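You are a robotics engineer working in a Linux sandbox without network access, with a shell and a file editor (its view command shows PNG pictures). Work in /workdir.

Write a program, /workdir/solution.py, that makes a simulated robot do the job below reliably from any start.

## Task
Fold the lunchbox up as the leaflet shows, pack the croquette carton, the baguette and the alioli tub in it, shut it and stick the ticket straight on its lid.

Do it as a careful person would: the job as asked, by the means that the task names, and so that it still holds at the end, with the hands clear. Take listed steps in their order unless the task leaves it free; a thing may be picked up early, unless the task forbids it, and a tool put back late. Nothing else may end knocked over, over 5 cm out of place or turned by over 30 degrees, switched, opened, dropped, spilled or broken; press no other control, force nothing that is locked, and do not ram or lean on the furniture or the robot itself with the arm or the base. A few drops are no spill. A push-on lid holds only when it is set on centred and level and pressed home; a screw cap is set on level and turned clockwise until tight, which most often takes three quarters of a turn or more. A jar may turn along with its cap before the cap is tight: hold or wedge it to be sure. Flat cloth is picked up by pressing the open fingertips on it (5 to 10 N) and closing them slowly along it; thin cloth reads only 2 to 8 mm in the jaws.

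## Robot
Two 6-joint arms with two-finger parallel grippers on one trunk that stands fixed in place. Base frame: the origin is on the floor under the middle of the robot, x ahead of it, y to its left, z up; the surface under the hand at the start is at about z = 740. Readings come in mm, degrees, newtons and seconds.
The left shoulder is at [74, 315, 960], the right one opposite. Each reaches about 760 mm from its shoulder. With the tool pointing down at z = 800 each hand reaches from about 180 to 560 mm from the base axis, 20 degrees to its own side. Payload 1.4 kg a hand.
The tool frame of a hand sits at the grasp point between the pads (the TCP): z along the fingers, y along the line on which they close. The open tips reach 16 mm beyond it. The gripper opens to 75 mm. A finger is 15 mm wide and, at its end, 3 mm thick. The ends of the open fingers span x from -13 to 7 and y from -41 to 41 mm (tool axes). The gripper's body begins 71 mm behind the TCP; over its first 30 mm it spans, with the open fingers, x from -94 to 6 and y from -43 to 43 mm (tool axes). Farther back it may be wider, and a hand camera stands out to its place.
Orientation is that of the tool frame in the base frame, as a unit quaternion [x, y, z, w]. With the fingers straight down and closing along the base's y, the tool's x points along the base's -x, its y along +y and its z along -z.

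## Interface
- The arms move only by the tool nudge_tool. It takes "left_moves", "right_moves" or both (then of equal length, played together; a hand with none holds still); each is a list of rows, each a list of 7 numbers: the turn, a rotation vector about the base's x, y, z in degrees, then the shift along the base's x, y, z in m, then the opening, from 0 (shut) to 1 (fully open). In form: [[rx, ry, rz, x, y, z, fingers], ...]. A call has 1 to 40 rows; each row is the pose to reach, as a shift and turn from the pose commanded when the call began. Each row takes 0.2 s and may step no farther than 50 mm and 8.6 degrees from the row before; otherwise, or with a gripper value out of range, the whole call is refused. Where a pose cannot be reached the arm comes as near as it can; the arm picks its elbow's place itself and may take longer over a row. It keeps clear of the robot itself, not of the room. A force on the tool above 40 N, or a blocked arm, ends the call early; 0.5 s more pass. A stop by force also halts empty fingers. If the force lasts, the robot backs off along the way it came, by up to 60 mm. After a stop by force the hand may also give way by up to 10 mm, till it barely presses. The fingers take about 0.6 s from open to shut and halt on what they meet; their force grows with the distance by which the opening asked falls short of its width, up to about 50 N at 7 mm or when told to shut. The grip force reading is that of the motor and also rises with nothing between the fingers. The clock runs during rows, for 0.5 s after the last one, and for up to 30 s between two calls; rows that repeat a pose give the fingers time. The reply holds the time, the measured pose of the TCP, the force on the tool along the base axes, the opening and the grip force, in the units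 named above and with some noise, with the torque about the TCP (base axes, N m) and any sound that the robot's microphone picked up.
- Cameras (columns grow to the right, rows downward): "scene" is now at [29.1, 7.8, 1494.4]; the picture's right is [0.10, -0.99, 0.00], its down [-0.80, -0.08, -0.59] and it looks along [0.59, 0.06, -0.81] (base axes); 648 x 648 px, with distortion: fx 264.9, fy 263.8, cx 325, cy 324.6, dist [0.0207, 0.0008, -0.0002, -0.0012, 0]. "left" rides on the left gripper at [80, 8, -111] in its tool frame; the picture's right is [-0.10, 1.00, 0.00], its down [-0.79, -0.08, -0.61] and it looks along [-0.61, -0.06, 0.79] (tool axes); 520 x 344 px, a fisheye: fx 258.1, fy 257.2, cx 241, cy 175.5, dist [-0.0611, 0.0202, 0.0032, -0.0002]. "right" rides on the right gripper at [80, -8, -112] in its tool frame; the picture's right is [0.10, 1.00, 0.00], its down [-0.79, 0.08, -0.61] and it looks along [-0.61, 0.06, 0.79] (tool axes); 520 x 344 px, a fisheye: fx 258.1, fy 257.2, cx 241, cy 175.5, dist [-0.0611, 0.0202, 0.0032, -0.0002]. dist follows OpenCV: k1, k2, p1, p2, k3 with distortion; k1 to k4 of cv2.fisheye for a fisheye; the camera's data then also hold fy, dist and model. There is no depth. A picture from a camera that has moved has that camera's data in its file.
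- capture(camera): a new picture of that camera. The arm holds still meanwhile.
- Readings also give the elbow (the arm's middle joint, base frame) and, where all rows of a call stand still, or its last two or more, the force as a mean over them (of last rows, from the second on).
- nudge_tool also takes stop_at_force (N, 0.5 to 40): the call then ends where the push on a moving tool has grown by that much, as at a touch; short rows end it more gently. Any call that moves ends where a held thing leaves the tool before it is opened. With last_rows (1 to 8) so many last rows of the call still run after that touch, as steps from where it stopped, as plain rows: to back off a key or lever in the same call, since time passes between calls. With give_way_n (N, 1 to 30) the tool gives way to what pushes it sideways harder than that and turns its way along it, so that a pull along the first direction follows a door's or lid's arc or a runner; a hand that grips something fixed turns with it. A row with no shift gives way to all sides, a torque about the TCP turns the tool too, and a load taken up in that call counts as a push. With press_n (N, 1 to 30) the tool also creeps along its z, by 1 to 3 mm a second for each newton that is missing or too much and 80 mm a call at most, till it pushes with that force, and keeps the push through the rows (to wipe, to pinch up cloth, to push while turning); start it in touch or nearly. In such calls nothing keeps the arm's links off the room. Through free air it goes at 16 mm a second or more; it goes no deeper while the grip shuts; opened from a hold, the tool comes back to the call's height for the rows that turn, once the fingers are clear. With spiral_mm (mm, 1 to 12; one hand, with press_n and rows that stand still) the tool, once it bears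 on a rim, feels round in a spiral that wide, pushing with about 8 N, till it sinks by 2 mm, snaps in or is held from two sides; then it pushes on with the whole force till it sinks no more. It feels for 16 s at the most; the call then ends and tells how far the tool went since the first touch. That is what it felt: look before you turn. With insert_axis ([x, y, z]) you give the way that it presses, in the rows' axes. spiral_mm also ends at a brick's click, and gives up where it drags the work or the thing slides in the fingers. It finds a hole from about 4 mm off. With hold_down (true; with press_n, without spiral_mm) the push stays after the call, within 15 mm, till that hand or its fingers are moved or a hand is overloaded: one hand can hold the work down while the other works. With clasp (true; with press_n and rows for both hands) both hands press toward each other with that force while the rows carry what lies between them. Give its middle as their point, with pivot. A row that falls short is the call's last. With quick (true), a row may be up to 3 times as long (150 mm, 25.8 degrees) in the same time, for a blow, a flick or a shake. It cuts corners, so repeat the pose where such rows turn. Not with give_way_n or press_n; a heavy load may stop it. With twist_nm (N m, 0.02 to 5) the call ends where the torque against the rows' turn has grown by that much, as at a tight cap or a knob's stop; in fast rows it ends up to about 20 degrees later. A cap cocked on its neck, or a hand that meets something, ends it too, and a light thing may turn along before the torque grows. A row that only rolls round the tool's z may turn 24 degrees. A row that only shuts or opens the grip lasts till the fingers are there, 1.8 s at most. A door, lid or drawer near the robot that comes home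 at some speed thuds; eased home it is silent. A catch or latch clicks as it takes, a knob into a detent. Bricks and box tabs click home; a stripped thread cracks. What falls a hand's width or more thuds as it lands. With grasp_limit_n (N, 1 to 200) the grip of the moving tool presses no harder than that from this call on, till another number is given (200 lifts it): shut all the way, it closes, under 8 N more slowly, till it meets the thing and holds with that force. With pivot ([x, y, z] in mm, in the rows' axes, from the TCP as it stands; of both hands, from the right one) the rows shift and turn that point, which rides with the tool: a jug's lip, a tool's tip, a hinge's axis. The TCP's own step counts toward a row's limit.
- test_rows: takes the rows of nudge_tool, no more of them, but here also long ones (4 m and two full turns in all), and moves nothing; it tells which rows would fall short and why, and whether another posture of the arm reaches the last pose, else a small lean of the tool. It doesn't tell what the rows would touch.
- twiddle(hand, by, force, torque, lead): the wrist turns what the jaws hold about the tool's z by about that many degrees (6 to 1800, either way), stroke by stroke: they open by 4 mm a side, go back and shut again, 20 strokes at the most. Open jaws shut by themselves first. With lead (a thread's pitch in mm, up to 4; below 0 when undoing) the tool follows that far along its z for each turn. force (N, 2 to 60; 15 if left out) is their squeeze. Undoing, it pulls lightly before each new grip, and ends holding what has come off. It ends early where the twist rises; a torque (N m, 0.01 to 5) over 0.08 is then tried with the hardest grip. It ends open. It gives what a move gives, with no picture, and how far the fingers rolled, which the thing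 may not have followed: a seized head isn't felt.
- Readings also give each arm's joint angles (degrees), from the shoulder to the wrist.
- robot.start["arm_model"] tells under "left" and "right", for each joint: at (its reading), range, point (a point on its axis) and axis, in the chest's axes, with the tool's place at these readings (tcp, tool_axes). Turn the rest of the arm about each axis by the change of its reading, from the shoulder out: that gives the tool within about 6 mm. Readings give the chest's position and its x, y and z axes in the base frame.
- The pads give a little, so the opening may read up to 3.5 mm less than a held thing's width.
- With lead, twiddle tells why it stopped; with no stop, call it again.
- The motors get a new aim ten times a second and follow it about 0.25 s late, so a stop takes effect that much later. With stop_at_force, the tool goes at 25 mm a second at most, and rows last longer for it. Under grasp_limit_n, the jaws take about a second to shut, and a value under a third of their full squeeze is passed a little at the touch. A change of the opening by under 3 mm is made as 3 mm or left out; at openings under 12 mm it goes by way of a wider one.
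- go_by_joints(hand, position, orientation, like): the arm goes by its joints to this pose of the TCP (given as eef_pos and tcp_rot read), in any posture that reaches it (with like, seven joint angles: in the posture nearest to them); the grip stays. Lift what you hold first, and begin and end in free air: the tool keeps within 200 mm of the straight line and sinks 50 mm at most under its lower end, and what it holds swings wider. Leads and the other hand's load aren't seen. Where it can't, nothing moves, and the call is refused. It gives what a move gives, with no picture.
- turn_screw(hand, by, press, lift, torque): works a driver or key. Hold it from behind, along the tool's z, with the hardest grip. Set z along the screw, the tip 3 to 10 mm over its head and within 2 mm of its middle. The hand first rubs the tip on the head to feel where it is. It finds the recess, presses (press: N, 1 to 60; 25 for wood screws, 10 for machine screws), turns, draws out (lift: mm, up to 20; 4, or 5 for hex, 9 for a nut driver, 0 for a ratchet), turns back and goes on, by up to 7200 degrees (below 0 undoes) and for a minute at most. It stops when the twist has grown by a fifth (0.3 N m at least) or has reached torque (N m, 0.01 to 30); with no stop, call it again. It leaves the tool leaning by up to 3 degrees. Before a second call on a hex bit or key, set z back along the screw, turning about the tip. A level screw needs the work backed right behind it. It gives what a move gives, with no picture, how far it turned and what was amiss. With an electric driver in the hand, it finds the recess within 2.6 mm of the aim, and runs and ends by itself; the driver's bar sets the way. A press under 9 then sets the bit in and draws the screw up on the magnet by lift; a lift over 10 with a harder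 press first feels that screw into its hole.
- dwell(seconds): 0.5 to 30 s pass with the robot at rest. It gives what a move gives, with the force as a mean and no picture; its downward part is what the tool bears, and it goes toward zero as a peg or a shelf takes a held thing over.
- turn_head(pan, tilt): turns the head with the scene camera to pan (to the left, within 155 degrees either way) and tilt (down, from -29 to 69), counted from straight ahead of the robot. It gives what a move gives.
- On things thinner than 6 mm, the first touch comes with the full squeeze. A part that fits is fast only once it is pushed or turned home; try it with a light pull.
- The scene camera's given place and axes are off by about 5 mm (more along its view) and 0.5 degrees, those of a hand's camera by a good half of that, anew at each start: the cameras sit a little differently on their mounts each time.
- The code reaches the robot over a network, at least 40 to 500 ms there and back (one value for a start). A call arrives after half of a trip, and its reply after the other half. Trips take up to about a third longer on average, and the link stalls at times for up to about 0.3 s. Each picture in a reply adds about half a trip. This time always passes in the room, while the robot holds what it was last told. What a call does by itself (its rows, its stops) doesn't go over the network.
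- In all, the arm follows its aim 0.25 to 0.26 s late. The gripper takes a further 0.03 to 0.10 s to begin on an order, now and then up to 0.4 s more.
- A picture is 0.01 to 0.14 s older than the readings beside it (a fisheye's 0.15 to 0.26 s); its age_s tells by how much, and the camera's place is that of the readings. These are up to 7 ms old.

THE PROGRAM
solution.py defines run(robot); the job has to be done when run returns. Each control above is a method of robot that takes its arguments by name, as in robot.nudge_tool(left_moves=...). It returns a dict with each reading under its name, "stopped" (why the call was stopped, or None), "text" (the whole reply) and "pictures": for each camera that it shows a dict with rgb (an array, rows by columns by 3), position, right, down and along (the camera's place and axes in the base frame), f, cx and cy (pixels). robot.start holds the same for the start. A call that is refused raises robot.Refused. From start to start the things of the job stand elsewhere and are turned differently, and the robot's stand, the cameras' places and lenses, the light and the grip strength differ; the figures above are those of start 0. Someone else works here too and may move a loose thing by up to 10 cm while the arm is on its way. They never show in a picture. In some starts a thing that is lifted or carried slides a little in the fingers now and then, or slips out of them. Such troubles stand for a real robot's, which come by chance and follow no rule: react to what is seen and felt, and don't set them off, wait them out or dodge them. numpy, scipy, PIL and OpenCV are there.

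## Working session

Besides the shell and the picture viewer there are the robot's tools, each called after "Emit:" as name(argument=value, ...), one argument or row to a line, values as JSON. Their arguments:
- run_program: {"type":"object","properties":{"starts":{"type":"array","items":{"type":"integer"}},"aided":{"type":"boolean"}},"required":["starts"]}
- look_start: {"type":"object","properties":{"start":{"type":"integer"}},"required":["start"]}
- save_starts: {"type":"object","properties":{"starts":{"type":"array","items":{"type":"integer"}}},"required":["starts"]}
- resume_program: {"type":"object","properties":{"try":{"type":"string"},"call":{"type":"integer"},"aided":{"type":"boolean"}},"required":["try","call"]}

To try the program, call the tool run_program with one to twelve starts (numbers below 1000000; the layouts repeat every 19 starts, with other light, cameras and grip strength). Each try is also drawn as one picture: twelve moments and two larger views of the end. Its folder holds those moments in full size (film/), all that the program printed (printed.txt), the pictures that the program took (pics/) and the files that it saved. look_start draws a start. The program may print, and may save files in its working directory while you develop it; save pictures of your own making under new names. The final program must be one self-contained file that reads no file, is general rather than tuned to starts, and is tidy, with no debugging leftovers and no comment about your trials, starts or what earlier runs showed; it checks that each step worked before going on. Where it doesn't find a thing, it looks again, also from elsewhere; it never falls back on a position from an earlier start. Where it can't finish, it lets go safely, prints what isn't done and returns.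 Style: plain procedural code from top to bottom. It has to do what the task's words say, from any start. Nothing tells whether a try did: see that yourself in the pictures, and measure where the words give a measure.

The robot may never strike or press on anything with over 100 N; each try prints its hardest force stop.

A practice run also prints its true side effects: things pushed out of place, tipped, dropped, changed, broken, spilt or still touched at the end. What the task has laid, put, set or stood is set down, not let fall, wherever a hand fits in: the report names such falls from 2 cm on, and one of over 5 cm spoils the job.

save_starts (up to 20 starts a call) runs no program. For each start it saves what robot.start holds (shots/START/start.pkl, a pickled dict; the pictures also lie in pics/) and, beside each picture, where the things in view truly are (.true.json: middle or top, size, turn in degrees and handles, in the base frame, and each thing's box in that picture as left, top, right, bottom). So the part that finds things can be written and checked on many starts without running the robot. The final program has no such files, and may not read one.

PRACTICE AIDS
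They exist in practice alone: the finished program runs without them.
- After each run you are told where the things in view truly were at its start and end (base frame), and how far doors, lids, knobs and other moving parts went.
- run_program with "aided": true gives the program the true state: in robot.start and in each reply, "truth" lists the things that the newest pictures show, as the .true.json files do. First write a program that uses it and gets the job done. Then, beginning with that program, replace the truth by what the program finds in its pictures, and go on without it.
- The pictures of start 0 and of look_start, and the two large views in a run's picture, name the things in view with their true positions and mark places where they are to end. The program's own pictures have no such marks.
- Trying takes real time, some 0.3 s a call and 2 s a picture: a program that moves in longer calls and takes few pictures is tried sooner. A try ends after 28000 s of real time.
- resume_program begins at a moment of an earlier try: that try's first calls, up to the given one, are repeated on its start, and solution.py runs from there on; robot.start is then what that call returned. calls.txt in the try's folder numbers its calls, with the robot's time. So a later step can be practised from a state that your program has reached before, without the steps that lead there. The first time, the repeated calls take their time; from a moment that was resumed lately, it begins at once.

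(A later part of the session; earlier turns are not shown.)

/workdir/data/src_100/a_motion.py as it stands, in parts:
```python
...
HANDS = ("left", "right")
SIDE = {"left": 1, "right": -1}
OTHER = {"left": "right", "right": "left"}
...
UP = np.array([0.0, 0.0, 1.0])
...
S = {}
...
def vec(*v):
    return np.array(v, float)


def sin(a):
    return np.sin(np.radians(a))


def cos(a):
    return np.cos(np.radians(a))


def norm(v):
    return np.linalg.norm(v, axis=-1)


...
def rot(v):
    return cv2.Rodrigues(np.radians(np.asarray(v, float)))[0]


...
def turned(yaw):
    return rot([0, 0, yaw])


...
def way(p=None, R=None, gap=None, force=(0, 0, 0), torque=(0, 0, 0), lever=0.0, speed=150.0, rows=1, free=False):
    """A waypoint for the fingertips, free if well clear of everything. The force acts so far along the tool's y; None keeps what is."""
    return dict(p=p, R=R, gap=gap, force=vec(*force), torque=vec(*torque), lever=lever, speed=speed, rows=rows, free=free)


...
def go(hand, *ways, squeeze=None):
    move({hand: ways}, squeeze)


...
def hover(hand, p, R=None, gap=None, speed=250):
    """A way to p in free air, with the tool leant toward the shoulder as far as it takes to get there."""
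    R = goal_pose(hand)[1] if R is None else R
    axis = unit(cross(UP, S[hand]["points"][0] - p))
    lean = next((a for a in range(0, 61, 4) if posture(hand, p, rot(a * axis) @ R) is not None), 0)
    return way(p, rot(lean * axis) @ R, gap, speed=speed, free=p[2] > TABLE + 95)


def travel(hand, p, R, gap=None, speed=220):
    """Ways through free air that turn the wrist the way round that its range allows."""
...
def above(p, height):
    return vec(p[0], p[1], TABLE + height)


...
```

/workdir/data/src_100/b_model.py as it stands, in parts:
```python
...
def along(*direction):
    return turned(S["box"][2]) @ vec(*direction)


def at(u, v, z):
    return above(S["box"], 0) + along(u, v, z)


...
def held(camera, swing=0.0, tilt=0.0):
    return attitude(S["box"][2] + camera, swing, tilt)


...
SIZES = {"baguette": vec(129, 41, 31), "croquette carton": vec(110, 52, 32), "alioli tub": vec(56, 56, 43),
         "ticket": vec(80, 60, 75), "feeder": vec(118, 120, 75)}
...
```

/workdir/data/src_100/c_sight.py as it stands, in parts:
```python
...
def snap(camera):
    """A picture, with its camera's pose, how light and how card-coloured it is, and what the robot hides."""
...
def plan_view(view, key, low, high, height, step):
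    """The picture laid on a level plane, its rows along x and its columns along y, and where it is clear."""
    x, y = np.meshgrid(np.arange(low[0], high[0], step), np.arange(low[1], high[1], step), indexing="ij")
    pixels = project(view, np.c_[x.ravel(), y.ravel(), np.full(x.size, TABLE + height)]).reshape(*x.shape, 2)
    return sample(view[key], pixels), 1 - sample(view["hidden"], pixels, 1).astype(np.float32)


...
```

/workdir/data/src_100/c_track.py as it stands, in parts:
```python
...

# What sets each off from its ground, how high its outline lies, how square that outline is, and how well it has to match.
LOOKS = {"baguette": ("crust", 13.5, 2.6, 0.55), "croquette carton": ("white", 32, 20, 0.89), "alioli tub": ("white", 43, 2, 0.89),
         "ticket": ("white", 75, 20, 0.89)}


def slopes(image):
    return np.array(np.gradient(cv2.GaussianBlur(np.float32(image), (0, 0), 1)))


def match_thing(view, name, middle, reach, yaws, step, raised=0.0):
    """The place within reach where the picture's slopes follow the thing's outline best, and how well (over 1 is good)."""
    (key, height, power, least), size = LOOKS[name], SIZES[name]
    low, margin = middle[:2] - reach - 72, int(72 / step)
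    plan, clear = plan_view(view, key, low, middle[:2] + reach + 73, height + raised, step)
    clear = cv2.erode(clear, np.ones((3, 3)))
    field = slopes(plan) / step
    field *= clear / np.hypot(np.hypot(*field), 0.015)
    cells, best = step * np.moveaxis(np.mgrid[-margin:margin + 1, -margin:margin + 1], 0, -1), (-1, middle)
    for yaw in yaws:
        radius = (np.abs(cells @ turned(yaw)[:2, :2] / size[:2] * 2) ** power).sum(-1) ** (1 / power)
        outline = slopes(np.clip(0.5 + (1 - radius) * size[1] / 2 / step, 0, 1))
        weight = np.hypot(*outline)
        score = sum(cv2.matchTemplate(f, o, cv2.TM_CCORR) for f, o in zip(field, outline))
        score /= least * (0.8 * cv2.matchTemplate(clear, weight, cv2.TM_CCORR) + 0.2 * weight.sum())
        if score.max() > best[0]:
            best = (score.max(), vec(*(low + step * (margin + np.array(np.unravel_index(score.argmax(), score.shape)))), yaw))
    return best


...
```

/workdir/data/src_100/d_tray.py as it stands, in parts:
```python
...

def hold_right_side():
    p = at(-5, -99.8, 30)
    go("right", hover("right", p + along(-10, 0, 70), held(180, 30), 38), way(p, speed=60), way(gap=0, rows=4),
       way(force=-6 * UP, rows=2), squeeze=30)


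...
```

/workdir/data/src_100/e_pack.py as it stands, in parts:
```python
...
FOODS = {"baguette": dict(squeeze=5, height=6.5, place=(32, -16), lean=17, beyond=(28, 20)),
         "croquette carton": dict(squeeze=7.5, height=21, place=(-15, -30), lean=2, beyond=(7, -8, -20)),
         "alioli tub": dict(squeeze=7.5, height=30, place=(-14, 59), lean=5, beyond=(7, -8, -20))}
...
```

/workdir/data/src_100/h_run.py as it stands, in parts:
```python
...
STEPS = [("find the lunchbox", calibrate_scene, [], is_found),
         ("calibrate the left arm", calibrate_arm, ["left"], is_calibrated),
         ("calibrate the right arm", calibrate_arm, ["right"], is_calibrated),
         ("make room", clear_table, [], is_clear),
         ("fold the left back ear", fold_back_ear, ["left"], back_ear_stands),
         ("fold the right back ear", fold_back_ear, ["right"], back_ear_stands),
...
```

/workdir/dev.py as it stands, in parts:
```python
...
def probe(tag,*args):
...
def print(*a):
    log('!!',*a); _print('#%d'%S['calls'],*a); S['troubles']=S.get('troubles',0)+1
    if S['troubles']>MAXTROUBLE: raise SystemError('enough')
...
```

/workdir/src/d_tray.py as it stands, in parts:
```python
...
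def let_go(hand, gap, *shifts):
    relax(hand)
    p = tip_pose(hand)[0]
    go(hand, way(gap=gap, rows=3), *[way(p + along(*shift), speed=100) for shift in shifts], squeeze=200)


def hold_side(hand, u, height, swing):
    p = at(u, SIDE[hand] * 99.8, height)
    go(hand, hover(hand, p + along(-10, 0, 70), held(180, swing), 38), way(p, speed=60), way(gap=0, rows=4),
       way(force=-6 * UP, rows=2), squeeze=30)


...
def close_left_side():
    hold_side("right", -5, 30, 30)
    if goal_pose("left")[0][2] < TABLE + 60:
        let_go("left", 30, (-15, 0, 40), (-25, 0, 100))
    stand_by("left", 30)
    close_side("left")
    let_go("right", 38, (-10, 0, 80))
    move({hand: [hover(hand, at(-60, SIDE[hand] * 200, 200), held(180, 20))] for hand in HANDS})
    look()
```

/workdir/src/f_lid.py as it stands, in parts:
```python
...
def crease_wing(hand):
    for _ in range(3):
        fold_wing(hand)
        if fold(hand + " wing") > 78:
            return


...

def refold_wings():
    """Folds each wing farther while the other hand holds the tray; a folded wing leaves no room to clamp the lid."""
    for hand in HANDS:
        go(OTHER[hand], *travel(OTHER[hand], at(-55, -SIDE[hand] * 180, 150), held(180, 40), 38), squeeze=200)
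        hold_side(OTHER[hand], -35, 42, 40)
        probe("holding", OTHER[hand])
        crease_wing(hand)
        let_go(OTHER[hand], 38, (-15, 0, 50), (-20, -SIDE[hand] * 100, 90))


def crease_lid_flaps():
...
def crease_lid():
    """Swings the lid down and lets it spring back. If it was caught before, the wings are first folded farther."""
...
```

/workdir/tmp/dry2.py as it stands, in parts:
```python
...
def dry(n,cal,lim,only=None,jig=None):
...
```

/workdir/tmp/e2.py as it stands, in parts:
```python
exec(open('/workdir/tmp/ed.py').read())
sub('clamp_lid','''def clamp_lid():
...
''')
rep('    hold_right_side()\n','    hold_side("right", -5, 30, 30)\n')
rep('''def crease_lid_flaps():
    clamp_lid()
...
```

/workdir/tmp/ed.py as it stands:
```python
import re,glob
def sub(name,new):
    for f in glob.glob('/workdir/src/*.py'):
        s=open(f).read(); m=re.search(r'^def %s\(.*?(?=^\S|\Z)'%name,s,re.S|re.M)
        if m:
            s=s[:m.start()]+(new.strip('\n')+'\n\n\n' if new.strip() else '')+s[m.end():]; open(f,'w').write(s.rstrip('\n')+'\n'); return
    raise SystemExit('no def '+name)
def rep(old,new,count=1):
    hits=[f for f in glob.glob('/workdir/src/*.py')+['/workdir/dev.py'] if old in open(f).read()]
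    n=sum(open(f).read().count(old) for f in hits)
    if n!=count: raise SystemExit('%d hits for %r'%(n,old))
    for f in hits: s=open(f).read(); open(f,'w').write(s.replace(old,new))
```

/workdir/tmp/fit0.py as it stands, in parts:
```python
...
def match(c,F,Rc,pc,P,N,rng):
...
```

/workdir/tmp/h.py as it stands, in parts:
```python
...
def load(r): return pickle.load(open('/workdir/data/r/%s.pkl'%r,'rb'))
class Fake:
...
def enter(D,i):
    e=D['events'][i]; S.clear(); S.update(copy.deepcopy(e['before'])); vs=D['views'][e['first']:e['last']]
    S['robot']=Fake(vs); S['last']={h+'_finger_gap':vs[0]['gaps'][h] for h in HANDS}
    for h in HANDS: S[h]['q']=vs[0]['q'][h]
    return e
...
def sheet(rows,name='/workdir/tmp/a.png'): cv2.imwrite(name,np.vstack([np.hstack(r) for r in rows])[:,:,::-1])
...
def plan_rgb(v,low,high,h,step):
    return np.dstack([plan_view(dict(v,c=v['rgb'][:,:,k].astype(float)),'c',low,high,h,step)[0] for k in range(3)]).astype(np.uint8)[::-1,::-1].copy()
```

```bash
cd /workdir && cat > tmp/t32.py <<'E'
import sys; sys.argv=['x','-p']
__name__='x'; exec(open('tmp/dry2.py').read())
def st():
    S['folds'].update({'lid':11,'tuck':75,'left wing':80,'right wing':80}); S['shown']=dict(S['folds']); S['attempt']=1; S['packed']=list(FOODS); S['box']=vec(*BOX); crease_lid()
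STEPS[18]=('x',st,[],None)
for cal,BOX in ((123,(381,5,4)),(55,(375,0,-4)),(112,(400,20,0))): dry(9,cal,3,[18])
E
OMP_NUM_THREADS=1 python3 tmp/t32.py
```

```text
Traceback (most recent call last):
  File "/workdir/tmp/t32.py", line 6, in <module>
    for cal,BOX in ((123,(381,5,4)),(55,(375,0,-4)),(112,(400,20,0))): dry(9,cal,3,[18])
                                                                       ~~~^^^^^^^^^^^^^^
  File "<string>", line 75, in dry
KeyError: 'station'
```

```bash
cd /workdir && sed -i 's/dry(9,cal,3,\[18\])/dry(9,cal,3,[18],lambda:S.update(station=vec(0,0,0)))/' tmp/t32.py; OMP_NUM_THREADS=1 python3 tmp/t32.py
```

```text
L9 s18 t120 r PLATE -12 cam [ -35. -100.   42.] | r front 0 finger [ -35. -100.   42.] | r lid 0 finger [ 57.  -0. 181.] | r tuck 0 finger [ 38. -81. 132.] | r right front ear 0 finger [ -35. -100.   42.] | r right outer 2 finger [ -35. -100.   42.] | r right top 0 finger [ -35. -100.   42.] | r right inner 2 finger [ -35. -100.   42.] | r right wing 0 finger [  56. -122.  132.] | l PLATE -12 cam [-42. 100.  89.] | l front 0 finger [-35. 100.  42.] | l lid 0 finger [ 46.  60. 110.] | l tuck 2 rail [-38. 100.  65.] | l left front ear 0 finger [-35. 100.  42.] | l left outer 2 finger [-35. 100.  42.] | l left top 0 finger [-35. 100.  42.] | l left inner 2 finger [-35. 100.  42.] | l left wing 0 finger [ 60. 122. 110.]
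L9 s18 t120 r PLATE -12 cam [ -42. -100.   89.] | r front 0 finger [ -35. -100.   42.] | r lid 0 finger [ 57.  -0. 181.] | r tuck 0 finger [ 38. -81. 132.] | r right front ear 0 finger [ -35. -100.   42.] | r right outer 2 finger [ -35. -100.   42.] | r right top 0 finger [ -35. -100.   42.] | r right inner 2 finger [ -35. -100.   42.] | r right wing 0 finger [  56. -122.  132.] | l PLATE -12 cam [-35. 100.  42.] | l front 0 finger [-35. 100.  42.] | l lid 0 finger [ 46.  60. 110.] | l tuck 2 rail [-38. 100.  65.] | l left front ear 0 finger [-35. 100.  42.] | l left outer 2 finger [-35. 100.  42.] | l left top 0 finger [-35. 100.  42.] | l left inner 2 finger [-35. 100.  42.] | l left wing 0 finger [ 60. 122. 110.]
L9 s18 t120 r PLATE -3 cam [ -35. -100.   42.] | r front 0 finger [ -35. -100.   42.] | r lid 0 finger [ 57.  -0. 181.] | r tuck 0 finger [ 38. -81. 132.] | r right front ear 0 finger [ -35. -100.   42.] | r right outer 2 finger [ -35. -100.   42.] | r right top 0 finger [ -35. -100.   42.] | r right inner 2 finger [ -35. -100.   42.] | r right wing 0 finger [  56. -122.  132.] | l PLATE -4 cam [-35. 100.  42.] | l front 0 finger [-35. 100.  42.] | l lid 0 finger [ 46.  60. 110.] | l tuck 2 rail [-38. 100.  65.] | l left front ear 0 finger [-35. 100.  42.] | l left outer 2 finger [-35. 100.  42.] | l left top 0 finger [-35. 100.  42.] | l left inner 2 finger [-35. 100.  42.] | l left wing 0 finger [ 60. 122. 110.]
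```

```bash
cd /workdir && cat > tmp/e3.py <<'E'
exec(open('/workdir/tmp/ed.py').read())
sub('hold_side','''def hold_right_side():
    p = at(-5, -99.8, 30)
    go("right", hover("right", p + along(-10, 0, 70), held(180, 30), 38), way(p, speed=60), way(gap=0, rows=4),
       way(force=-6 * UP, rows=2), squeeze=30)
''')
rep('    hold_side("right", -5, 30, 30)\n','    hold_right_side()\n')
sub('refold_wings','''def refold_wings():
    """Folds each wing farther while the other hand holds the front wall; a folded wing leaves no room to clamp the lid."""
    for hand, side in SIDE.items():
        R = held(180 - 90 * side, 45)
        go(hand, *travel(hand, at(-62, side * 150, 150), R, 30), way(at(-62, side * 75, 90)), squeeze=200)
        go(hand, way(at(-62, side * 65, 50), speed=50), way(gap=0, rows=4), way(force=-4 * UP, rows=2), squeeze=30)
        probe("holding", hand)
        crease_wing(OTHER[hand])
        let_go(hand, 30, (0, side * 10, 40), (0, side * 100, 100))
''')
E
python3 tmp/e3.py; OMP_NUM_THREADS=1 python3 tmp/t32.py; python3 mk.py --first 18 --run 100_start123 --last 19 --trouble 3
```

```text
L9 s18 t120 l front 0 finger [-62.  65.  50.] | l lid 0 finger [ 46.  60. 110.] | l tuck 0 rail [-62.  71.  74.] | l left wing 0 finger [ 60. 122. 110.] | r front 0 finger [-62. -65.  50.] | r lid 0 finger [ 57.  -0. 181.] | r tuck 0 finger [ 38. -81. 132.] | r right wing 0 finger [  56. -122.  132.]
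L9 s18 t120 l front 0 finger [-62.  65.  50.] | l lid 0 finger [ 46.  60. 110.] | l tuck 0 rail [-62.  71.  74.] | l left wing 0 finger [ 60. 122. 110.] | r front 0 finger [-62. -65.  50.] | r lid 0 finger [ 57.  -0. 181.] | r tuck 0 finger [ 38. -81. 132.] | r right wing 0 finger [  56. -122.  132.]
L9 s18 t120 l front 0 finger [-62.  65.  50.] | l lid 0 finger [ 46.  60. 110.] | l tuck 0 rail [-62.  71.  74.] | l left wing 0 finger [ 60. 122. 110.] | r front 0 finger [-62. -65.  50.] | r lid 0 finger [ 57.  -0. 181.] | r tuck 0 finger [ 38. -81. 132.] | r right wing 0 finger [  56. -122.  132.]
resume 100_start123 call 766
```

```bash
cd /workdir && sed -i 's/R = held(180 - 90 \* side, 45)$/R = held(180 - 90 * side, 45, 14 * side)/' src/f_lid.py; OMP_NUM_THREADS=1 python3 tmp/t32.py | cut -c1-330; python3 mk.py --first 18 --run 100_start123 --last 19 --trouble 3
```

```text
L9 s18 t120 l front 0 finger [-62.  65.  50.] | l lid 0 finger [ 46.  60. 110.] | l left wing 0 finger [ 60. 122. 110.] | r front 0 finger [-62. -65.  50.] | r lid 0 finger [ 57.  -0. 181.] | r tuck 0 finger [ 38. -81. 132.] | r right wing 0 finger [  56. -122.  132.]
L9 s18 t120 l front 0 finger [-62.  65.  50.] | l lid 0 finger [ 46.  60. 110.] | l left wing 0 finger [ 60. 122. 110.] | r front 0 finger [-62. -65.  50.] | r lid 0 finger [ 57.  -0. 181.] | r tuck 0 finger [ 38. -81. 132.] | r right wing 0 finger [  56. -122.  132.]
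L9 s18 t120 l front 0 finger [-62.  65.  50.] | l lid 0 finger [ 46.  60. 110.] | l left wing 0 finger [ 60. 122. 110.] | r front 0 finger [-62. -65.  50.] | r lid 0 finger [ 57.  -0. 181.] | r tuck 0 finger [ 38. -81. 132.] | r right wing 0 finger [  56. -122.  132.]
resume 100_start123 call 766
```

Emit:
resume_program(
  try="100_start123",
  call=766,
  aided=true,
)

```text
start 123: the program ran to its end; ended at 1158 s after 142 calls; force stops 0; side effects: none; picture: runs/102_start123/film.png
truly, at the start (base frame, mm): lunchbox middle [322.0, -8.0, 741.0], turned -73.0 degrees; croquette carton middle [490.0, 334.0, 756.0], turned -24.0 degrees; lunchbox inside top [326.0, -7.0, 743.0], turned -73.0 degrees; baguette middle [498.0, 515.0, 755.0], turned 124.0 degrees; alioli tub middle [621.0, 377.0, 762.0], turned -119.0 degrees; ticket middle [533.0, -311.0, 815.0], turned -74.0 degrees; lunchbox front wall middle [234.0, -35.0, 741.0], turned to 0.0 degrees (shut 90.0, open 0.0); lunchbox right front ear middle [272.0, -157.0, 741.0], turned to -0.0 degrees (shut 90.0, open 0.0); lunchbox right outer wall middle [362.0, -138.0, 741.0], turned to 0.0 degrees (shut 90.0, open 0.0); lunchbox left front ear middle [197.0, 87.0, 741.0], turned to -0.0 degrees (shut 90.0, open 0.0); lunchbox back wall middle [411.0, 19.0, 741.0], turned to -0.0 degrees (shut 90.0, open 0.0); lunchbox right wall top middle [372.0, -171.0, 741.0], turned to 0.0 degrees (shut 90.0, open 0.0); lunchbox left outer wall middle [283.0, 121.0, 741.0], turned to 0.0 degrees (shut 90.0, open 0.0); lunchbox right back ear middle [447.0, -103.0, 741.0], turned to 0.0 degrees (shut 90.0, open 0.0); lunchbox right inner wall middle [382.0, -204.0, 741.0], turned to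 0.0 degrees (shut 90.0, open 0.0); lunchbox left wall top middle [273.0, 154.0, 741.0], turned to 0.0 degrees (shut 90.0, open 0.0)
truly, at the end (base frame, mm): ticket middle [533.0, -311.0, 815.0], turned -74.0 degrees; lunchbox right wall top middle [390.0, -93.0, 805.0], turned to 89.1 degrees (shut 90.0, open 0.0); lunchbox left wall top middle [383.0, 108.0, 804.0], turned to 94.4 degrees (shut 90.0, open 0.0); lunchbox right lid wing middle [390.0, -85.0, 779.0], turned to 89.1 degrees (shut 90.0, open 0.0); lunchbox right outer wall middle [390.0, -96.0, 773.0], turned to 89.6 degrees (shut 90.0, open 0.0); lunchbox left lid wing middle [384.0, 100.0, 779.0], turned to 89.0 degrees (shut 90.0, open 0.0); lunchbox left outer wall middle [383.0, 111.0, 773.0], turned to 89.6 degrees (shut 90.0, open 0.0); lunchbox right inner wall middle [390.0, -89.0, 774.0], turned to 90.3 degrees (shut 90.0, open 0.0); lunchbox left inner wall middle [383.0, 104.0, 773.0], turned to 84.9 degrees (shut 90.0, open 0.0); lunchbox lid middle [387.0, 7.0, 802.0], turned to 91.1 degrees (shut 90.0, open 0.0); lunchbox front wall middle [325.0, 5.0, 773.0], turned to 89.2 degrees (shut 90.0, open 0.0); label feeder middle [574.0, -298.0, 777.0], turned -74.0 degrees; leaflet middle [754.0, 39.0, 873.0], turned -91.0 degrees
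truly, parts that move: lunchbox front wall turns from 90 (shut) to 0 (open) degrees: 0 at the start, 0 to 89.5 on the way, 89.2 at the end; lunchbox right front ear turns from 90 (shut) to 0 (open) degrees: -0 at the start, -0 to 89.5 on the way, 89.5 at the end; lunchbox right outer wall turns from 90 (shut) to 0 (open) degrees: 0 at the start, 0 to 89.6 on the way, 89.6 at the end; lunchbox left front ear turns from 90 (shut) to 0 (open) degrees: -0 at the start, -0 to 89.5 on the way, 89.5 at the end; lunchbox back wall turns from 90 (shut) to 0 (open) degrees: -0 at the start, -0 to 91.2 on the way, 90.8 at the end; lunchbox right wall top turns from 90 (shut) to 0 (open) degrees: 0 at the start, 0 to 89.1 on the way, 89.1 at the end; lunchbox left outer wall turns from 90 (shut) to 0 (open) degrees: 0 at the start, 0 to 89.6 on the way, 89.6 at the end; lunchbox right back ear turns from 90 (shut) to 0 (open) degrees: 0 at the start, 0 to 0 on the way, 0 at the end
#775 crease the lid: the lid is caught
#863 crease the lid: the lid is caught
END last step 20
```

```bash
cd /workdir; python3 tmp/lg.py '102_start123' 18 70 'holding|wing 1|opened|look|lid 4|lid 81|survey|>>' | cut -c1-170
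```

```text
## 102_start123
lid 40 #774 r [14,0,169]e[12,0,13] r3F[3,0,7] g 0.0 | [-9,-4,-3] LI86 LT93 LW77 lid22 RW81 tuck73
lid 49 #775 r [2,6,168]e[13,6,26] r5F[4,0,7] g 0.0 | [-21,1,2]
!! crease the lid: the lid is caught
survey e0 #788 [382,3,5] moved [-24,4,3] q0.95 | ERR [1,0,0] right top+4 right inner-3 lid+5 lid14 RI87 RT93
holding #790 l [-65,67,49]e[-3,2,-1] r1F[0,1,7] g 2.6 | [7,0,1] base11 lid9 RW. RI. RT.
wing 100 #808 r [43,-92,132]e[8,-4,0] r1F[2,-2,0] g 47.0 | [7,0,1] RW104 tuck.
wing 125 #810 r [37,-74,131]e[1,-1,-1] r0F[1,-1,0] g 38.1 | [8,1,1] front87 lid6 RW130 tuck73 LW.
wing 155 #812 r [46,-70,132]e[7,-10,0] r2F[0,-6,0] g 18.7 | [10,3,2] RW148
opened #814 r [21,-75,130]e[0,-4,-2] r1F[4,-1,-1] g 75.0 | [8,2,1] LW77 lid9 RW108 front. tuck.
look e1 #818 [388,5,5] moved [6,2,0] q0.67 | ERR [-2,0,-1] right wing-3 right top+4 right inner-3 base-11 lid19 RI87 RT93 RW81 tuck72 base.
holding #822 r [-64,-66,51]e[-2,-1,1] r1F[-1,-2,10] g 2.6 | [10,-2,0] base11 lid8 RW84 LI. RI. RT. tuck.
wing 100 #840 l [42,91,109]e[5,3,-1] r1F[1,1,0] g 47.0 | [10,-2,0] LI84 LW94
wing 125 #842 l [38,71,111]e[1,-2,2] r1F[1,2,0] g 38.1 | [10,-2,-1] LW128
wing 155 #844 l [44,67,109]e[5,7,-1] r2F[-1,3,2] g 18.4 | [10,-2,-1] front87 LW156 RW.
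opened #846 l [21,67,107]e[0,0,-3] r1F[3,0,-1] g 75.0 | [11,-2,-1] LW96 RW84 front.
look e2 #850 [400,3,6] moved [12,-2,1] q0.66 | ERR [1,0,2] right top+4 right inner-3 left wing-5 right wing-3 lid+13 base-10 LI87 LW82 lid21 RI87 RT93 RW81 tuck72 base.
lid 40 #862 r [9,6,173]e[6,6,17] r4F[-2,-3,11] g 0.0 | [-4,-1,-2] LW86 RW84 RI. RT.
lid 49 #863 r [-4,7,167]e[7,7,25] r5F[-4,-4,13] g 0.0 | [-4,-1,-2] lid28
!! crease the lid: the lid is caught
survey e3 #876 [406,5,2] moved [6,1,-4] q0.92 | ERR [-1,0,0] right wing+7 left wing-7 right top+4 right inner-3 lid+4 LW81 lid44 RI87 RT93 RW95
```

```bash
cd /workdir && cat > tmp/e4.py <<'E'
exec(open('/workdir/tmp/ed.py').read())
sub('refold_wings','''def refold_wings():
    """Folds each wing farther while the other hand holds the front wall; a folded wing leaves no room to clamp the lid."""
    for hand, side in SIDE.items():
        go(hand, *travel(hand, at(-68, side * 150, 150), held(180 - 90 * side, 52), 34), way(at(-68, side * 70, 78)), squeeze=200)
        go(hand, way(at(-63, side * 64, 50), speed=50), way(gap=0, rows=4), way(force=-2 * UP, rows=2), squeeze=30)
        probe("holding", hand)
        crease_wing(OTHER[hand])
        let_go(hand, 34, (-6, side * 6, 30), (-6, side * 100, 100))
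''')
E
python3 tmp/e4.py; OMP_NUM_THREADS=1 python3 tmp/t32.py | cut -c1-330; python3 mk.py --first 18 --run 100_start123 --last 18 --trouble 3
```

```text
L9 s18 t119 l front 0 finger [-63.  64.  50.] | l lid 0 finger [ 46.  60. 110.] | l left inner 3 finger [-63.  64.  50.] | l left wing 0 finger [ 60. 122. 110.] | r front 0 finger [-63. -64.  50.] | r lid 0 finger [ 57.  -0. 181.] | r tuck 0 finger [ 38. -81. 132.] | r right inner 3 finger [-63. -64.  50.] | r right wing 0 finge
L9 s18 t119 l front 0 finger [-63.  64.  50.] | l lid 0 finger [ 46.  60. 110.] | l left inner 3 finger [-63.  64.  50.] | l left wing 0 finger [ 60. 122. 110.] | r front 0 finger [-63. -64.  50.] | r lid 0 finger [ 57.  -0. 181.] | r tuck 0 finger [ 38. -81. 132.] | r right inner 3 finger [-63. -64.  50.] | r right wing 0 finge
L9 s18 t119 l front 0 finger [-63.  64.  50.] | l lid 0 finger [ 46.  60. 110.] | l left inner 3 finger [-63.  64.  50.] | l left wing 0 finger [ 60. 122. 110.] | r front 0 finger [-63. -64.  50.] | r lid 0 finger [ 57.  -0. 181.] | r tuck 0 finger [ 38. -81. 132.] | r right inner 3 finger [-63. -64.  50.] | r right wing 0 finge
resume 100_start123 call 766
```

Emit:
resume_program(
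  try="100_start123",
  call=766,
  aided=true,
)

```text
start 123: the program ran to its end; ended at 1099 s after 110 calls; force stops 0; side effects: none; picture: runs/103_start123/film.png
truly, at the start (base frame, mm): lunchbox middle [322.0, -8.0, 741.0], turned -73.0 degrees; croquette carton middle [490.0, 334.0, 756.0], turned -24.0 degrees; lunchbox inside top [326.0, -7.0, 743.0], turned -73.0 degrees; baguette middle [498.0, 515.0, 755.0], turned 124.0 degrees; alioli tub middle [621.0, 377.0, 762.0], turned -119.0 degrees; ticket middle [533.0, -311.0, 815.0], turned -74.0 degrees; lunchbox front wall middle [234.0, -35.0, 741.0], turned to 0.0 degrees (shut 90.0, open 0.0); lunchbox right front ear middle [272.0, -157.0, 741.0], turned to -0.0 degrees (shut 90.0, open 0.0); lunchbox right outer wall middle [362.0, -138.0, 741.0], turned to 0.0 degrees (shut 90.0, open 0.0); lunchbox left front ear middle [197.0, 87.0, 741.0], turned to -0.0 degrees (shut 90.0, open 0.0); lunchbox back wall middle [411.0, 19.0, 741.0], turned to -0.0 degrees (shut 90.0, open 0.0); lunchbox right wall top middle [372.0, -171.0, 741.0], turned to 0.0 degrees (shut 90.0, open 0.0); lunchbox left outer wall middle [283.0, 121.0, 741.0], turned to 0.0 degrees (shut 90.0, open 0.0); lunchbox right back ear middle [447.0, -103.0, 741.0], turned to 0.0 degrees (shut 90.0, open 0.0); lunchbox right inner wall middle [382.0, -204.0, 741.0], turned to 0.0 degrees (shut 90.0, open 0.0); lunchbox left wall top middle [273.0, 154.0, 741.0], turned to 0.0 degrees (shut 90.0, open 0.0)
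truly, at the end (base frame, mm): lunchbox middle [378.0, 10.0, 741.0], turned -86.0 degrees; croquette carton middle [368.0, -23.0, 759.0], turned -86.0 degrees; baguette middle [416.0, -6.0, 758.0], turned 95.0 degrees; alioli tub middle [366.0, 66.0, 765.0], turned 151.0 degrees; ticket middle [533.0, -311.0, 815.0], turned -74.0 degrees; lunchbox tuck flap middle [329.0, 6.0, 876.0], turned to 73.0 degrees (shut 90.0, open 0.0); lunchbox lid middle [396.0, 11.0, 847.0], turned to 43.8 degrees (shut 90.0, open 0.0); lunchbox right lid wing middle [386.0, -83.0, 831.0], turned to 87.8 degrees (shut 90.0, open 0.0); lunchbox left lid wing middle [372.0, 102.0, 831.0], turned to 87.8 degrees (shut 90.0, open 0.0); lunchbox right wall top middle [386.0, -90.0, 805.0], turned to 89.1 degrees (shut 90.0, open 0.0); lunchbox front wall middle [317.0, 5.0, 773.0], turned to 89.8 degrees (shut 90.0, open 0.0); lunchbox left wall top middle [371.0, 109.0, 804.0], turned to 94.8 degrees (shut 90.0, open 0.0); lunchbox back wall middle [439.0, 14.0, 773.0], turned to 91.2 degrees (shut 90.0, open 0.0); lunchbox right inner wall middle [385.0, -87.0, 774.0], turned to 90.3 degrees (shut 90.0, open 0.0); lunchbox right front ear middle [352.0, -93.0, 772.0], turned to 89.5 degrees (shut 90.0, open 0.0); lunchbox right outer wall middle [386.0, -94.0, 773.0], turned to 89.6 degrees (shut 90.0, open 0.0)
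truly, parts that move: lunchbox front wall turns from 90 (shut) to 0 (open) degrees: 0 at the start, 0 to 89.9 on the way, 89.8 at the end; lunchbox right front ear turns from 90 (shut) to 0 (open) degrees: -0 at the start, -0 to 89.5 on the way, 89.5 at the end; lunchbox right outer wall turns from 90 (shut) to 0 (open) degrees: 0 at the start, 0 to 89.6 on the way, 89.6 at the end; lunchbox left front ear turns from 90 (shut) to 0 (open) degrees: -0 at the start, -0 to 89.5 on the way, 89.5 at the end; lunchbox back wall turns from 90 (shut) to 0 (open) degrees: -0 at the start, -0 to 91.2 on the way, 91.2 at the end; lunchbox right wall top turns from 90 (shut) to 0 (open) degrees: 0 at the start, 0 to 89.1 on the way, 89.1 at the end; lunchbox left outer wall turns from 90 (shut) to 0 (open) degrees: 0 at the start, 0 to 89.6 on the way, 89.6 at the end; lunchbox right back ear turns from 90 (shut) to 0 (open) degrees: 0 at the start, 0 to 0 on the way, 0 at the end
#775 crease the lid: the lid is caught
END last step 19
```

```bash
cd /workdir; python3 tmp/lg.py '103_start123' 18 70 'holding|wing 1|opened|look|lid 4|lid 81|survey|>>' | cut -c1-170
```

```text
## 103_start123
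lid 40 #774 r [14,0,169]e[12,0,13] r3F[3,-1,8] g 0.0 | [-9,-4,-2] LI86 LT94 LW77 lid23 RW81 tuck73
lid 49 #775 r [2,6,168]e[13,6,26] r5F[4,1,7] g 0.0 | [-21,1,2]
!! crease the lid: the lid is caught
survey e0 #788 [381,3,4] moved [-25,4,2] q0.95 | ERR [1,1,0] right top+4 tuck+7 right inner-3 lid+4 lid14 RI87 RT93 tuck80
holding #790 l [-62,63,51]e[1,0,1] r0F[-1,0,4] g 2.6 | [1,0,0] lid10 tuck73 RW. RI. RT.
wing 100 #808 r [45,-90,134]e[9,-2,2] r2F[2,-2,0] g 47.0 | [1,0,0] RW104
wing 125 #810 r [38,-76,131]e[2,-3,-1] r1F[2,-4,0] g 38.1 | [2,1,0] RW120
wing 155 #812 r [48,-72,133]e[8,-12,1] r2F[-3,-8,2] g 18.9 | [3,2,1] lid7 RW141
opened #814 r [20,-77,130]e[0,-3,-2] r1F[4,-1,-1] g 75.0 | [2,2,1] RW81 LW.
look e1 #819 [383,5,5] moved [2,2,1] q0.89 | ERR [0,1,0] right top+4 right inner-3 LW79 lid10 RI87 RT93 tuck80
holding #823 r [-62,-64,53]e[1,0,3] r0F[1,-1,2] g 2.4 | [1,-1,0] LI. tuck. RI. RT.
wing 100 #841 l [49,91,110]e[5,3,0] r1F[1,1,0] g 47.0 | [1,-1,0] LI84 LW97
wing 125 #843 l [45,72,111]e[1,-2,1] r1F[0,2,0] g 38.1 | [2,-1,0] LW128
wing 155 #845 l [48,63,110]e[1,3,0] r1F[-1,3,2] g 18.4 | [2,-2,0] LW155
opened #847 l [27,63,107]e[-1,0,-3] r1F[2,1,-1] g 74.9 | [2,-2,0] LW86
look e2 #852 [384,5,4] moved [1,0,0] q0.85 | ERR [0,1,0] right top+4 right inner-3 left wing+12 LI87 LW98 RI87 RT93 tuck80
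lid 40 #866 r [1,0,154]e[-2,0,-1] r0F[0,-1,8] g 0.0 | [0,-1,0] LW86 lid36 RW87 tuck73 LI. RI. RT.
lid 49 #867 r [-16,0,137]e[-4,0,-5] r2F[-1,0,5] g 0.0 | [0,-1,0] lid48
lid 81 #871 r [-41,-3,80]e[-1,-3,-4] r1F[2,1,4] g 0.0 | [0,-1,0] LW89 lid81
look e3 #876 [383,4,5] moved [-1,-1,0] q0.90 | ERR [-2,-1,0] tuck+3 right wing-5 left wing+10 right top+4 right inner-3 LI87 LW98 lid46 RI87 RT93 RW83 tuck76
```

```bash
cd /workdir && sed -n '75,84p' src/c_sight.py; cat > tmp/e5.py <<'E'
exec(open('/workdir/tmp/ed.py').read())
rep('''         "ticket": ("white", 75, 20, 0.89)}
''','''         "toppled tub": ("light", 25, None, 0.85), "ticket": ("white", 75, 20, 0.89)}
TOPPLE = 76
''')
sub('match_thing','''def toppled_figure(yaw, margin, step, sight):
    """The tub on its side, with its white lid toward yaw, as it looks along this line of sight."""
    around, figure = np.arange(0, 360, 10), np.zeros((2 * margin + 1,) * 2, np.uint8)
    R, parts = turned(yaw) @ rot([0, TOPPLE, 0]), [((-40, 19), (-17, 22), 170), ((-17, 22), (0, 24), 255), ((-3, 28), (3, 28), 255)]
    for *rings, shade in parts[::1 if sight @ R[:, 2] < 0 else -1]:
        points = np.concatenate([np.c_[r * cos(around), r * sin(around), np.full(36, z)] for z, r in rings]) @ R.T + 4 * UP
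        points = margin + (points - points[:, 2:] * sight / sight[2])[:, 1::-1] / step
        cv2.fillConvexPoly(figure, cv2.convexHull(np.int32(16 * points)), shade, cv2.LINE_AA, 4)
    return figure / 255


def figure_of(name, yaw, margin, step, sight):
    """How a thing fills the cells of a level plane around its place."""
    if name == "toppled tub":
        return toppled_figure(yaw, margin, step, sight)
    size, power, cells = SIZES[name], LOOKS[name][2], step * np.moveaxis(np.mgrid[-margin:margin + 1, -margin:margin + 1], 0, -1)
    radius = (np.abs(cells @ turned(yaw)[:2, :2] / size[:2] * 2) ** power).sum(-1) ** (1 / power)
    return np.clip(0.5 + (1 - radius) * size[1] / 2 / step, 0, 1)


def match_thing(view, name, middle, reach, yaws, step, raised=0.0):
    """The place within reach where the picture's slopes follow the thing's outline best, and how well (over 1 is good)."""
    key, height, _, least = LOOKS[name]
    low, margin = middle[:2] - reach - 72, int(72 / step)
    plan, clear = plan_view(view, key, low, middle[:2] + reach + 73, height + raised, step)
    clear = cv2.erode(clear, np.ones((3, 3)))
    field = slopes(plan) / step
    field *= clear / np.hypot(np.hypot(*field), 0.015)
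    best = (-1, middle)
    for yaw in yaws:
        outline = slopes(figure_of(name, yaw, margin, step, above(middle, height) - view["pose"][0]))
        weight = np.hypot(*outline)
        score = sum(cv2.matchTemplate(f, o, cv2.TM_CCORR) for f, o in zip(field, outline))
        score /= least * (0.8 * cv2.matchTemplate(clear, weight, cv2.TM_CCORR) + 0.2 * weight.sum())
        if score.max() > best[0]:
            best = (score.max(), vec(*(low + step * (margin + np.array(np.unravel_index(score.argmax(), score.shape)))), yaw))
    return best
''')
E
python3 tmp/e5.py; cat > tmp/t33.py <<'E'
exec(open('/workdir/tmp/h.py').read())
rows=[]
def view_of(raw):
    S['robot']=Fake([raw]); S['last']={h+'_finger_gap':raw['gaps'][h] for h in HANDS}
    for h in HANDS: S[h]['q']=raw['q'][h]
    return snap(raw['camera'])
def ft(v,mid,reach):
    out=[]
    for reach,step in ((reach,2),(30,2),(8,1)):
        s,mid=match_thing(v,'toppled tub',mid,reach,np.arange(0,360,12 if step>1 else 4),step); out.append('%.2f %s'%(s,mid.round()))
    s2,m2=match_thing(v,'toppled tub',mid,50,mid[2]+np.arange(60,300,8),1)
    print(v['camera'][0],*out,'| other %.2f'%s2,m2.round()); return s,mid
if __name__=='__main__':
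  for r,i,name in (('100_119',67,'alioli tub'),('094_23',60,'alioli tub')):
    D=load(r); e=enter(D,i)
    vs=D['views'][e['first']:e['last']]
    c=e['truth']['things'][name]; row=[]; row2=[]; print(r,c)
    for raw in [vs[0]]+[v for v in vs if v['camera']!='scene'][:5]:
        v=view_of(raw); s,p=ft(v,*((vec(500,270,0),350) if raw['camera']=='scene' else (c+(50,40,0),160)))
        if norm((p-c)[:2])>40: p=c
        im=plan_rgb(v,p[:2]-72,p[:2]+72.5,25,1); f=toppled_figure(p[2],72,1,above(p,25)-v['pose'][0])[::-1,::-1]
        cs,_=cv2.findContours(np.uint8(f>0.3),cv2.RETR_LIST,cv2.CHAIN_APPROX_NONE); im2=im.copy(); cv2.drawContours(im2,cs,-1,(255,0,0),1)
        row.append(cv2.resize(im2,(220,220)))
    rows.append(row)
  sheet(rows)
E
OMP_NUM_THREADS=1 python3 tmp/t33.py
```

```text
    """The picture laid on a level plane, its rows along x and its columns along y, and where it is clear."""
    x, y = np.meshgrid(np.arange(low[0], high[0], step), np.arange(low[1], high[1], step), indexing="ij")
    pixels = project(view, np.c_[x.ravel(), y.ravel(), np.full(x.size, TABLE + height)]).reshape(*x.shape, 2)
    return sample(view[key], pixels), 1 - sample(view["hidden"], pixels, 1).astype(np.float32)


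def find_steps(view, key, pixels, normals, reach, least, either=False):
    """For each pixel, how far along its normal the picture falls off, and whether it does so clearly."""
    offsets = np.arange(-reach - 3, reach + 3.1, 0.5)
    line = pixels[:, None] + offsets[:, None] * normals[:, None]
100_119 [460.3 418.7  33.8]
s 0.72 [386.  16.  96.] 0.75 [384.  14.  96.] 0.75 [381.  14. 100.] | other 0.78 [370.  60. 200.]
l 0.61 [466. 439. 108.] 0.72 [462. 437. 108.] 0.78 [460. 437. 112.] | other 0.50 [470. 421. 172.]
l 0.81 [456. 435. 120.] 0.89 [456. 435. 120.] 1.01 [456. 435. 116.] | other 0.73 [476. 422. 344.]
l 0.53 [526. 619.  96.] 0.55 [532. 613.  84.] 0.54 [528. 615.  88.] | other 0.45 [523. 596. 204.]
l 0.35 [654. 593.  84.] 0.27 [656. 581.  72.] 0.30 [655. 583.  72.] | other 0.28 [649. 570. 204.]
l 0.53 [456. 427. 252.] 0.55 [456. 425. 264.] 0.60 [457. 426. 256.] | other 0.55 [464. 433. 396.]
094_23 [527.   45.8  41.8]
s 0.72 [394.  12.  84.] 0.75 [388.  10.  96.] 0.78 [388.  12.  96.] | other 0.80 [406.  -6. 356.]
l 0.57 [425. -12.   0.] 0.69 [407. -16.   0.] 0.82 [407. -15.   0.] | other 0.64 [368.  -2. 164.]
l 0.68 [417. -46. 312.] 0.80 [409. -28.   0.] 0.89 [409. -31. 356.] | other 0.72 [423. -21. 472.]
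l 0.55 [475.  30.  72.] 0.49 [467.  24. 132.] 0.62 [465.  27. 112.] | other 0.55 [475.  26. 404.]
l 0.79 [439. -48. 348.] 0.71 [445. -44. 348.] 0.78 [445. -44. 352.] | other 0.75 [420. -54. 604.]
l 0.66 [429.  54.   0.] 0.62 [399.  60. 156.] 0.70 [398.  60. 192.] | other 0.73 [382.  43. 276.]
```

View /workdir/tmp/a.png

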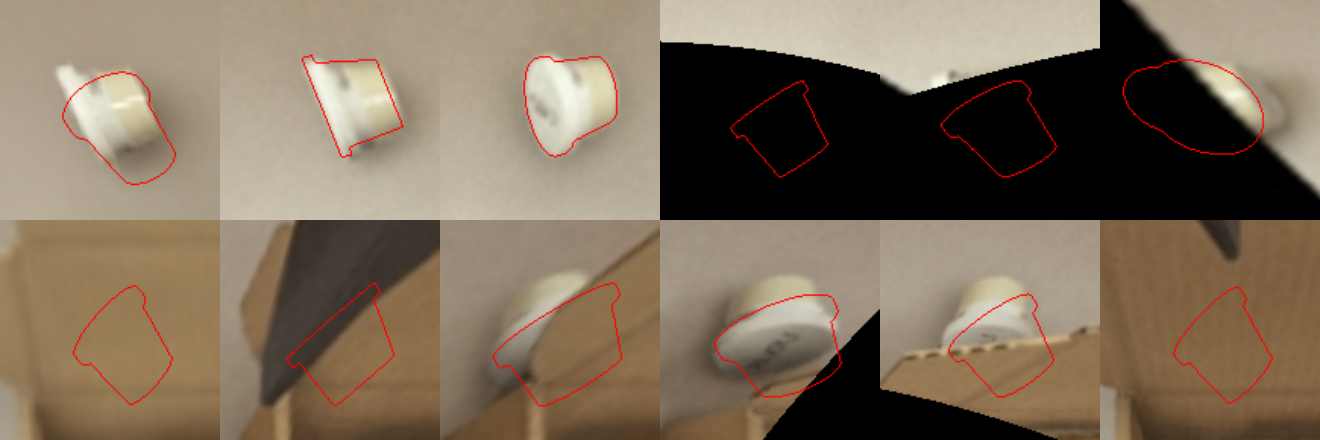

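```bash
cd /workdir && cat > tmp/e6.py <<'E'
exec(open('/workdir/tmp/ed.py').read())
s=open('/workdir/src/c_track.py').read(); a=s.index('# What sets each off'); b=s.index('def slopes')
s=s[:a]+'''# What sets each part off from its ground, how high the outline lies, how square it is, and how well it has to match.
LOOKS = {"baguette": (["crust"], 13.5, 2.6, 0.55), "croquette carton": (["white"], 32, 20, 0.89), "alioli tub": (["white"], 43, 2, 0.89),
         "toppled tub": (["white", "crust"], 25, None, 0.75), "ticket": (["white"], 75, 20, 0.89)}
TOPPLE = 76


'''+s[b:]; open('/workdir/src/c_track.py','w').write(s)
sub('toppled_figure','''def toppled_figures(yaw, margin, step, sight):
    """The white and the yellow part of the tub on its side, with its lid toward yaw, as they look along this line of sight."""
    around, figure = np.arange(0, 360, 10), np.zeros((2 * margin + 1, 2 * margin + 1, 3), np.uint8)
    R, white, yellow = turned(yaw) @ rot([0, TOPPLE, 0]), (255, 0, 0), (0, 255, 0)
    parts = [((-40, 19), (-16, 22), yellow), ((-16, 22), (0, 24), white), ((-3, 28), (3, 28), white)]
    for *rings, colour in parts[::1 if sight @ R[:, 2] < 0 else -1]:
        points = np.concatenate([np.c_[r * cos(around), r * sin(around), np.full(36, z)] for z, r in rings]) @ R.T + 4 * UP
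        points = margin + (points - points[:, 2:] * sight / sight[2])[:, 1::-1] / step
        cv2.fillConvexPoly(figure, cv2.convexHull(np.int32(16 * points)), colour, cv2.LINE_AA, 4)
    return [figure[..., 0] / 255, figure[..., 1] / 255]
''')
sub('figure_of','''def figures_of(name, yaw, margin, step, sight):
    """How each part of a thing fills the cells of a level plane around its place."""
    if name == "toppled tub":
        return toppled_figures(yaw, margin, step, sight)
    size, power, cells = SIZES[name], LOOKS[name][2], step * np.moveaxis(np.mgrid[-margin:margin + 1, -margin:margin + 1], 0, -1)
    radius = (np.abs(cells @ turned(yaw)[:2, :2] / size[:2] * 2) ** power).sum(-1) ** (1 / power)
    return [np.clip(0.5 + (1 - radius) * size[1] / 2 / step, 0, 1)]
''')
sub('match_thing','''def match_thing(view, name, middle, reach, yaws, step, raised=0.0):
    """The place within reach where the picture's slopes follow the thing's outline best, and how well (over 1 is good)."""
    keys, height, _, least = LOOKS[name]
    low, margin, fields, best = middle[:2] - reach - 72, int(72 / step), [], (-1, middle)
    for key in keys:
        plan, clear = plan_view(view, key, low, middle[:2] + reach + 73, height + raised, step)
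        clear, field = cv2.erode(clear, np.ones((3, 3))), slopes(plan) / step
        fields += list(field * clear / np.hypot(np.hypot(*field), 0.015))
    for yaw in yaws:
        outlines = [slopes(figure) for figure in figures_of(name, yaw, margin, step, above(middle, height) - view["pose"][0])]
        weight = sum(np.hypot(*outline) for outline in outlines)
        score = sum(cv2.matchTemplate(f, o, cv2.TM_CCORR) for f, o in zip(fields, np.concatenate(outlines)))
        score /= least * (0.8 * cv2.matchTemplate(clear, weight, cv2.TM_CCORR) + 0.2 * weight.sum())
        if score.max() > best[0]:
            best = (score.max(), vec(*(low + step * (margin + np.array(np.unravel_index(score.argmax(), score.shape)))), yaw))
    return best
''')
E
python3 tmp/e6.py; cat > tmp/t33.py <<'E'
exec(open('/workdir/tmp/h.py').read())
rows=[]
def view_of(raw):
    S['robot']=Fake([raw]); S['last']={h+'_finger_gap':raw['gaps'][h] for h in HANDS}
    for h in HANDS: S[h]['q']=raw['q'][h]
    return snap(raw['camera'])
def ft(v,mid,reach):
    out=[]; t=time.time()
    n=5; g=np.linspace(-1,1,2*n+1)[1::2]*reach
    c=sorted((match_thing(v,'toppled tub',mid+(x,y,0),reach/n,np.arange(0,360,15),3) for x in g for y in g),key=lambda m:-m[0]); s,mid=c[0]
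    out.append('%.2f %s (next %.2f)'%(s,mid.round(),next(m[0] for m in c if norm((m[1]-mid)[:2])>50)))
    for reach,step in ((15,2),(4,1)):
        s,mid=match_thing(v,'toppled tub',mid,reach,np.arange(0,360,10) if step>1 else mid[2]+np.arange(-10,11,2),step); out.append('%.2f %s'%(s,mid.round()))
    s2,m2=match_thing(v,'toppled tub',mid,50,mid[2]+np.arange(60,300,8),1)
    print(v['camera'][0],*out,'| other %.2f'%s2,m2.round(),'%.1fs'%(time.time()-t)); return s,mid
def show(v,p):
    im=plan_rgb(v,p[:2]-72,p[:2]+72.5,25,1)
    for f in toppled_figures(p[2],72,1,above(p,25)-v['pose'][0]):
        cs,_=cv2.findContours(np.uint8(f[::-1,::-1]>0.5),cv2.RETR_LIST,cv2.CHAIN_APPROX_NONE); cv2.drawContours(im,cs,-1,(255,0,0),1)
    return im
if __name__=='__main__':
  for r,i,name in (('100_119',67,'alioli tub'),('094_23',60,'alioli tub')):
    D=load(r); e=enter(D,i)
    vs=D['views'][e['first']:e['last']]
    c=e['truth']['things'][name]; row=[]; row2=[]; print(r,c)
    for raw in [vs[0]]+[v for v in vs if v['camera']!='scene'][:5]:
        v=view_of(raw); s,p=ft(v,*((vec(500,270,0),350) if raw['camera']=='scene' else (c+(50,40,0),160)))
        if norm((p-c)[:2])>40: print('   near:',end=''); s,p=ft(v,c,30)
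        row.append(cv2.resize(show(v,p),(220,220)))
    rows.append(row)
  sheet(rows)
E
OMP_NUM_THREADS=1 python3 tmp/t33.py
```

```text
100_119 [460.3 418.7  33.8]
s 0.70 [758. -47.  90.] (next 0.69) 0.78 [753. -46. 100.] 0.82 [754. -47.  96.] | other 0.71 [754. -53. 252.] 2.2s
   near:Traceback (most recent call last):
  File "/workdir/tmp/t33.py", line 28, in <module>
    if norm((p-c)[:2])>40: print('   near:',end=''); s,p=ft(v,c,30)
                                                         ~~^^^^^^^^
  File "/workdir/tmp/t33.py", line 11, in ft
    out.append('%.2f %s (next %.2f)'%(s,mid.round(),next(m[0] for m in c if norm((m[1]-mid)[:2])>50)))
                                                    ~~~~^^^^^^^^^^^^^^^^^^^^^^^^^^^^^^^^^^^^^^^^^^^^
StopIteration
```

View /workdir/tmp/a.png

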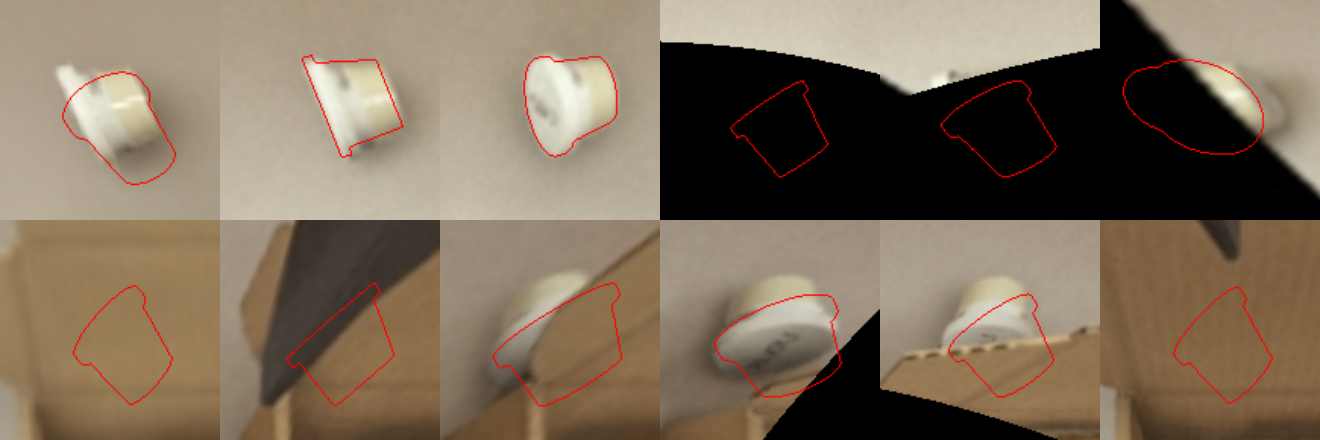

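```bash
cd /workdir && sed -i 's/next(m\[0\] for m in c if norm((m\[1\]-mid)\[:2\])>50)/next((m[0] for m in c if norm((m[1]-mid)[:2])>50),0)/' tmp/t33.py; cat > tmp/t34.py <<'E'
__name__='x'; exec(open('/workdir/tmp/t33.py').read())
rows=[]
for r,i,ks,c in (('100_119',67,[0,1,2],vec(456,435,116)),('094_23',60,[3],vec(515,50,200))):
    D=load(r); e=enter(D,i); vs=D['views'][e['first']:e['last']]; vs=[vs[0]]+[v for v in vs if v['camera']!='scene']
    for k in ks:
        v=view_of(vs[k]); s,p=ft(v,c,20); row=[show(v,p)]
        for key in ('white','light','crust','tone'):
            a=plan_view(v,key,p[:2]-72,p[:2]+72.5,25,1)[0][::-1,::-1]; row.append(np.dstack([np.uint8(np.clip(128+(a-np.median(a))*300,0,255))]*3))
        rows.append(row)
sheet([rows[0]+rows[1],rows[2]+rows[3]])
E
OMP_NUM_THREADS=1 python3 tmp/t34.py
```

```text
s 0.58 [455. 434. 120.] (next 0.00) 0.64 [456. 435. 120.] 0.68 [456. 434. 120.] | other 0.42 [466. 418. 252.] 1.4s
l 0.53 [463. 437. 120.] (next 0.00) 0.59 [460. 434. 120.] 0.65 [460. 434. 118.] | other 0.44 [457. 414. 410.] 1.3s
l 0.75 [458. 434. 120.] (next 0.00) 0.84 [457. 433. 120.] 0.90 [456. 433. 118.] | other 0.55 [457. 426. 234.] 1.3s
l 0.60 [522.  44. 195.] (next 0.00) 0.67 [521.  45. 190.] 0.72 [519.  45. 184.] | other 0.54 [479.  74. 340.] 1.3s
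```

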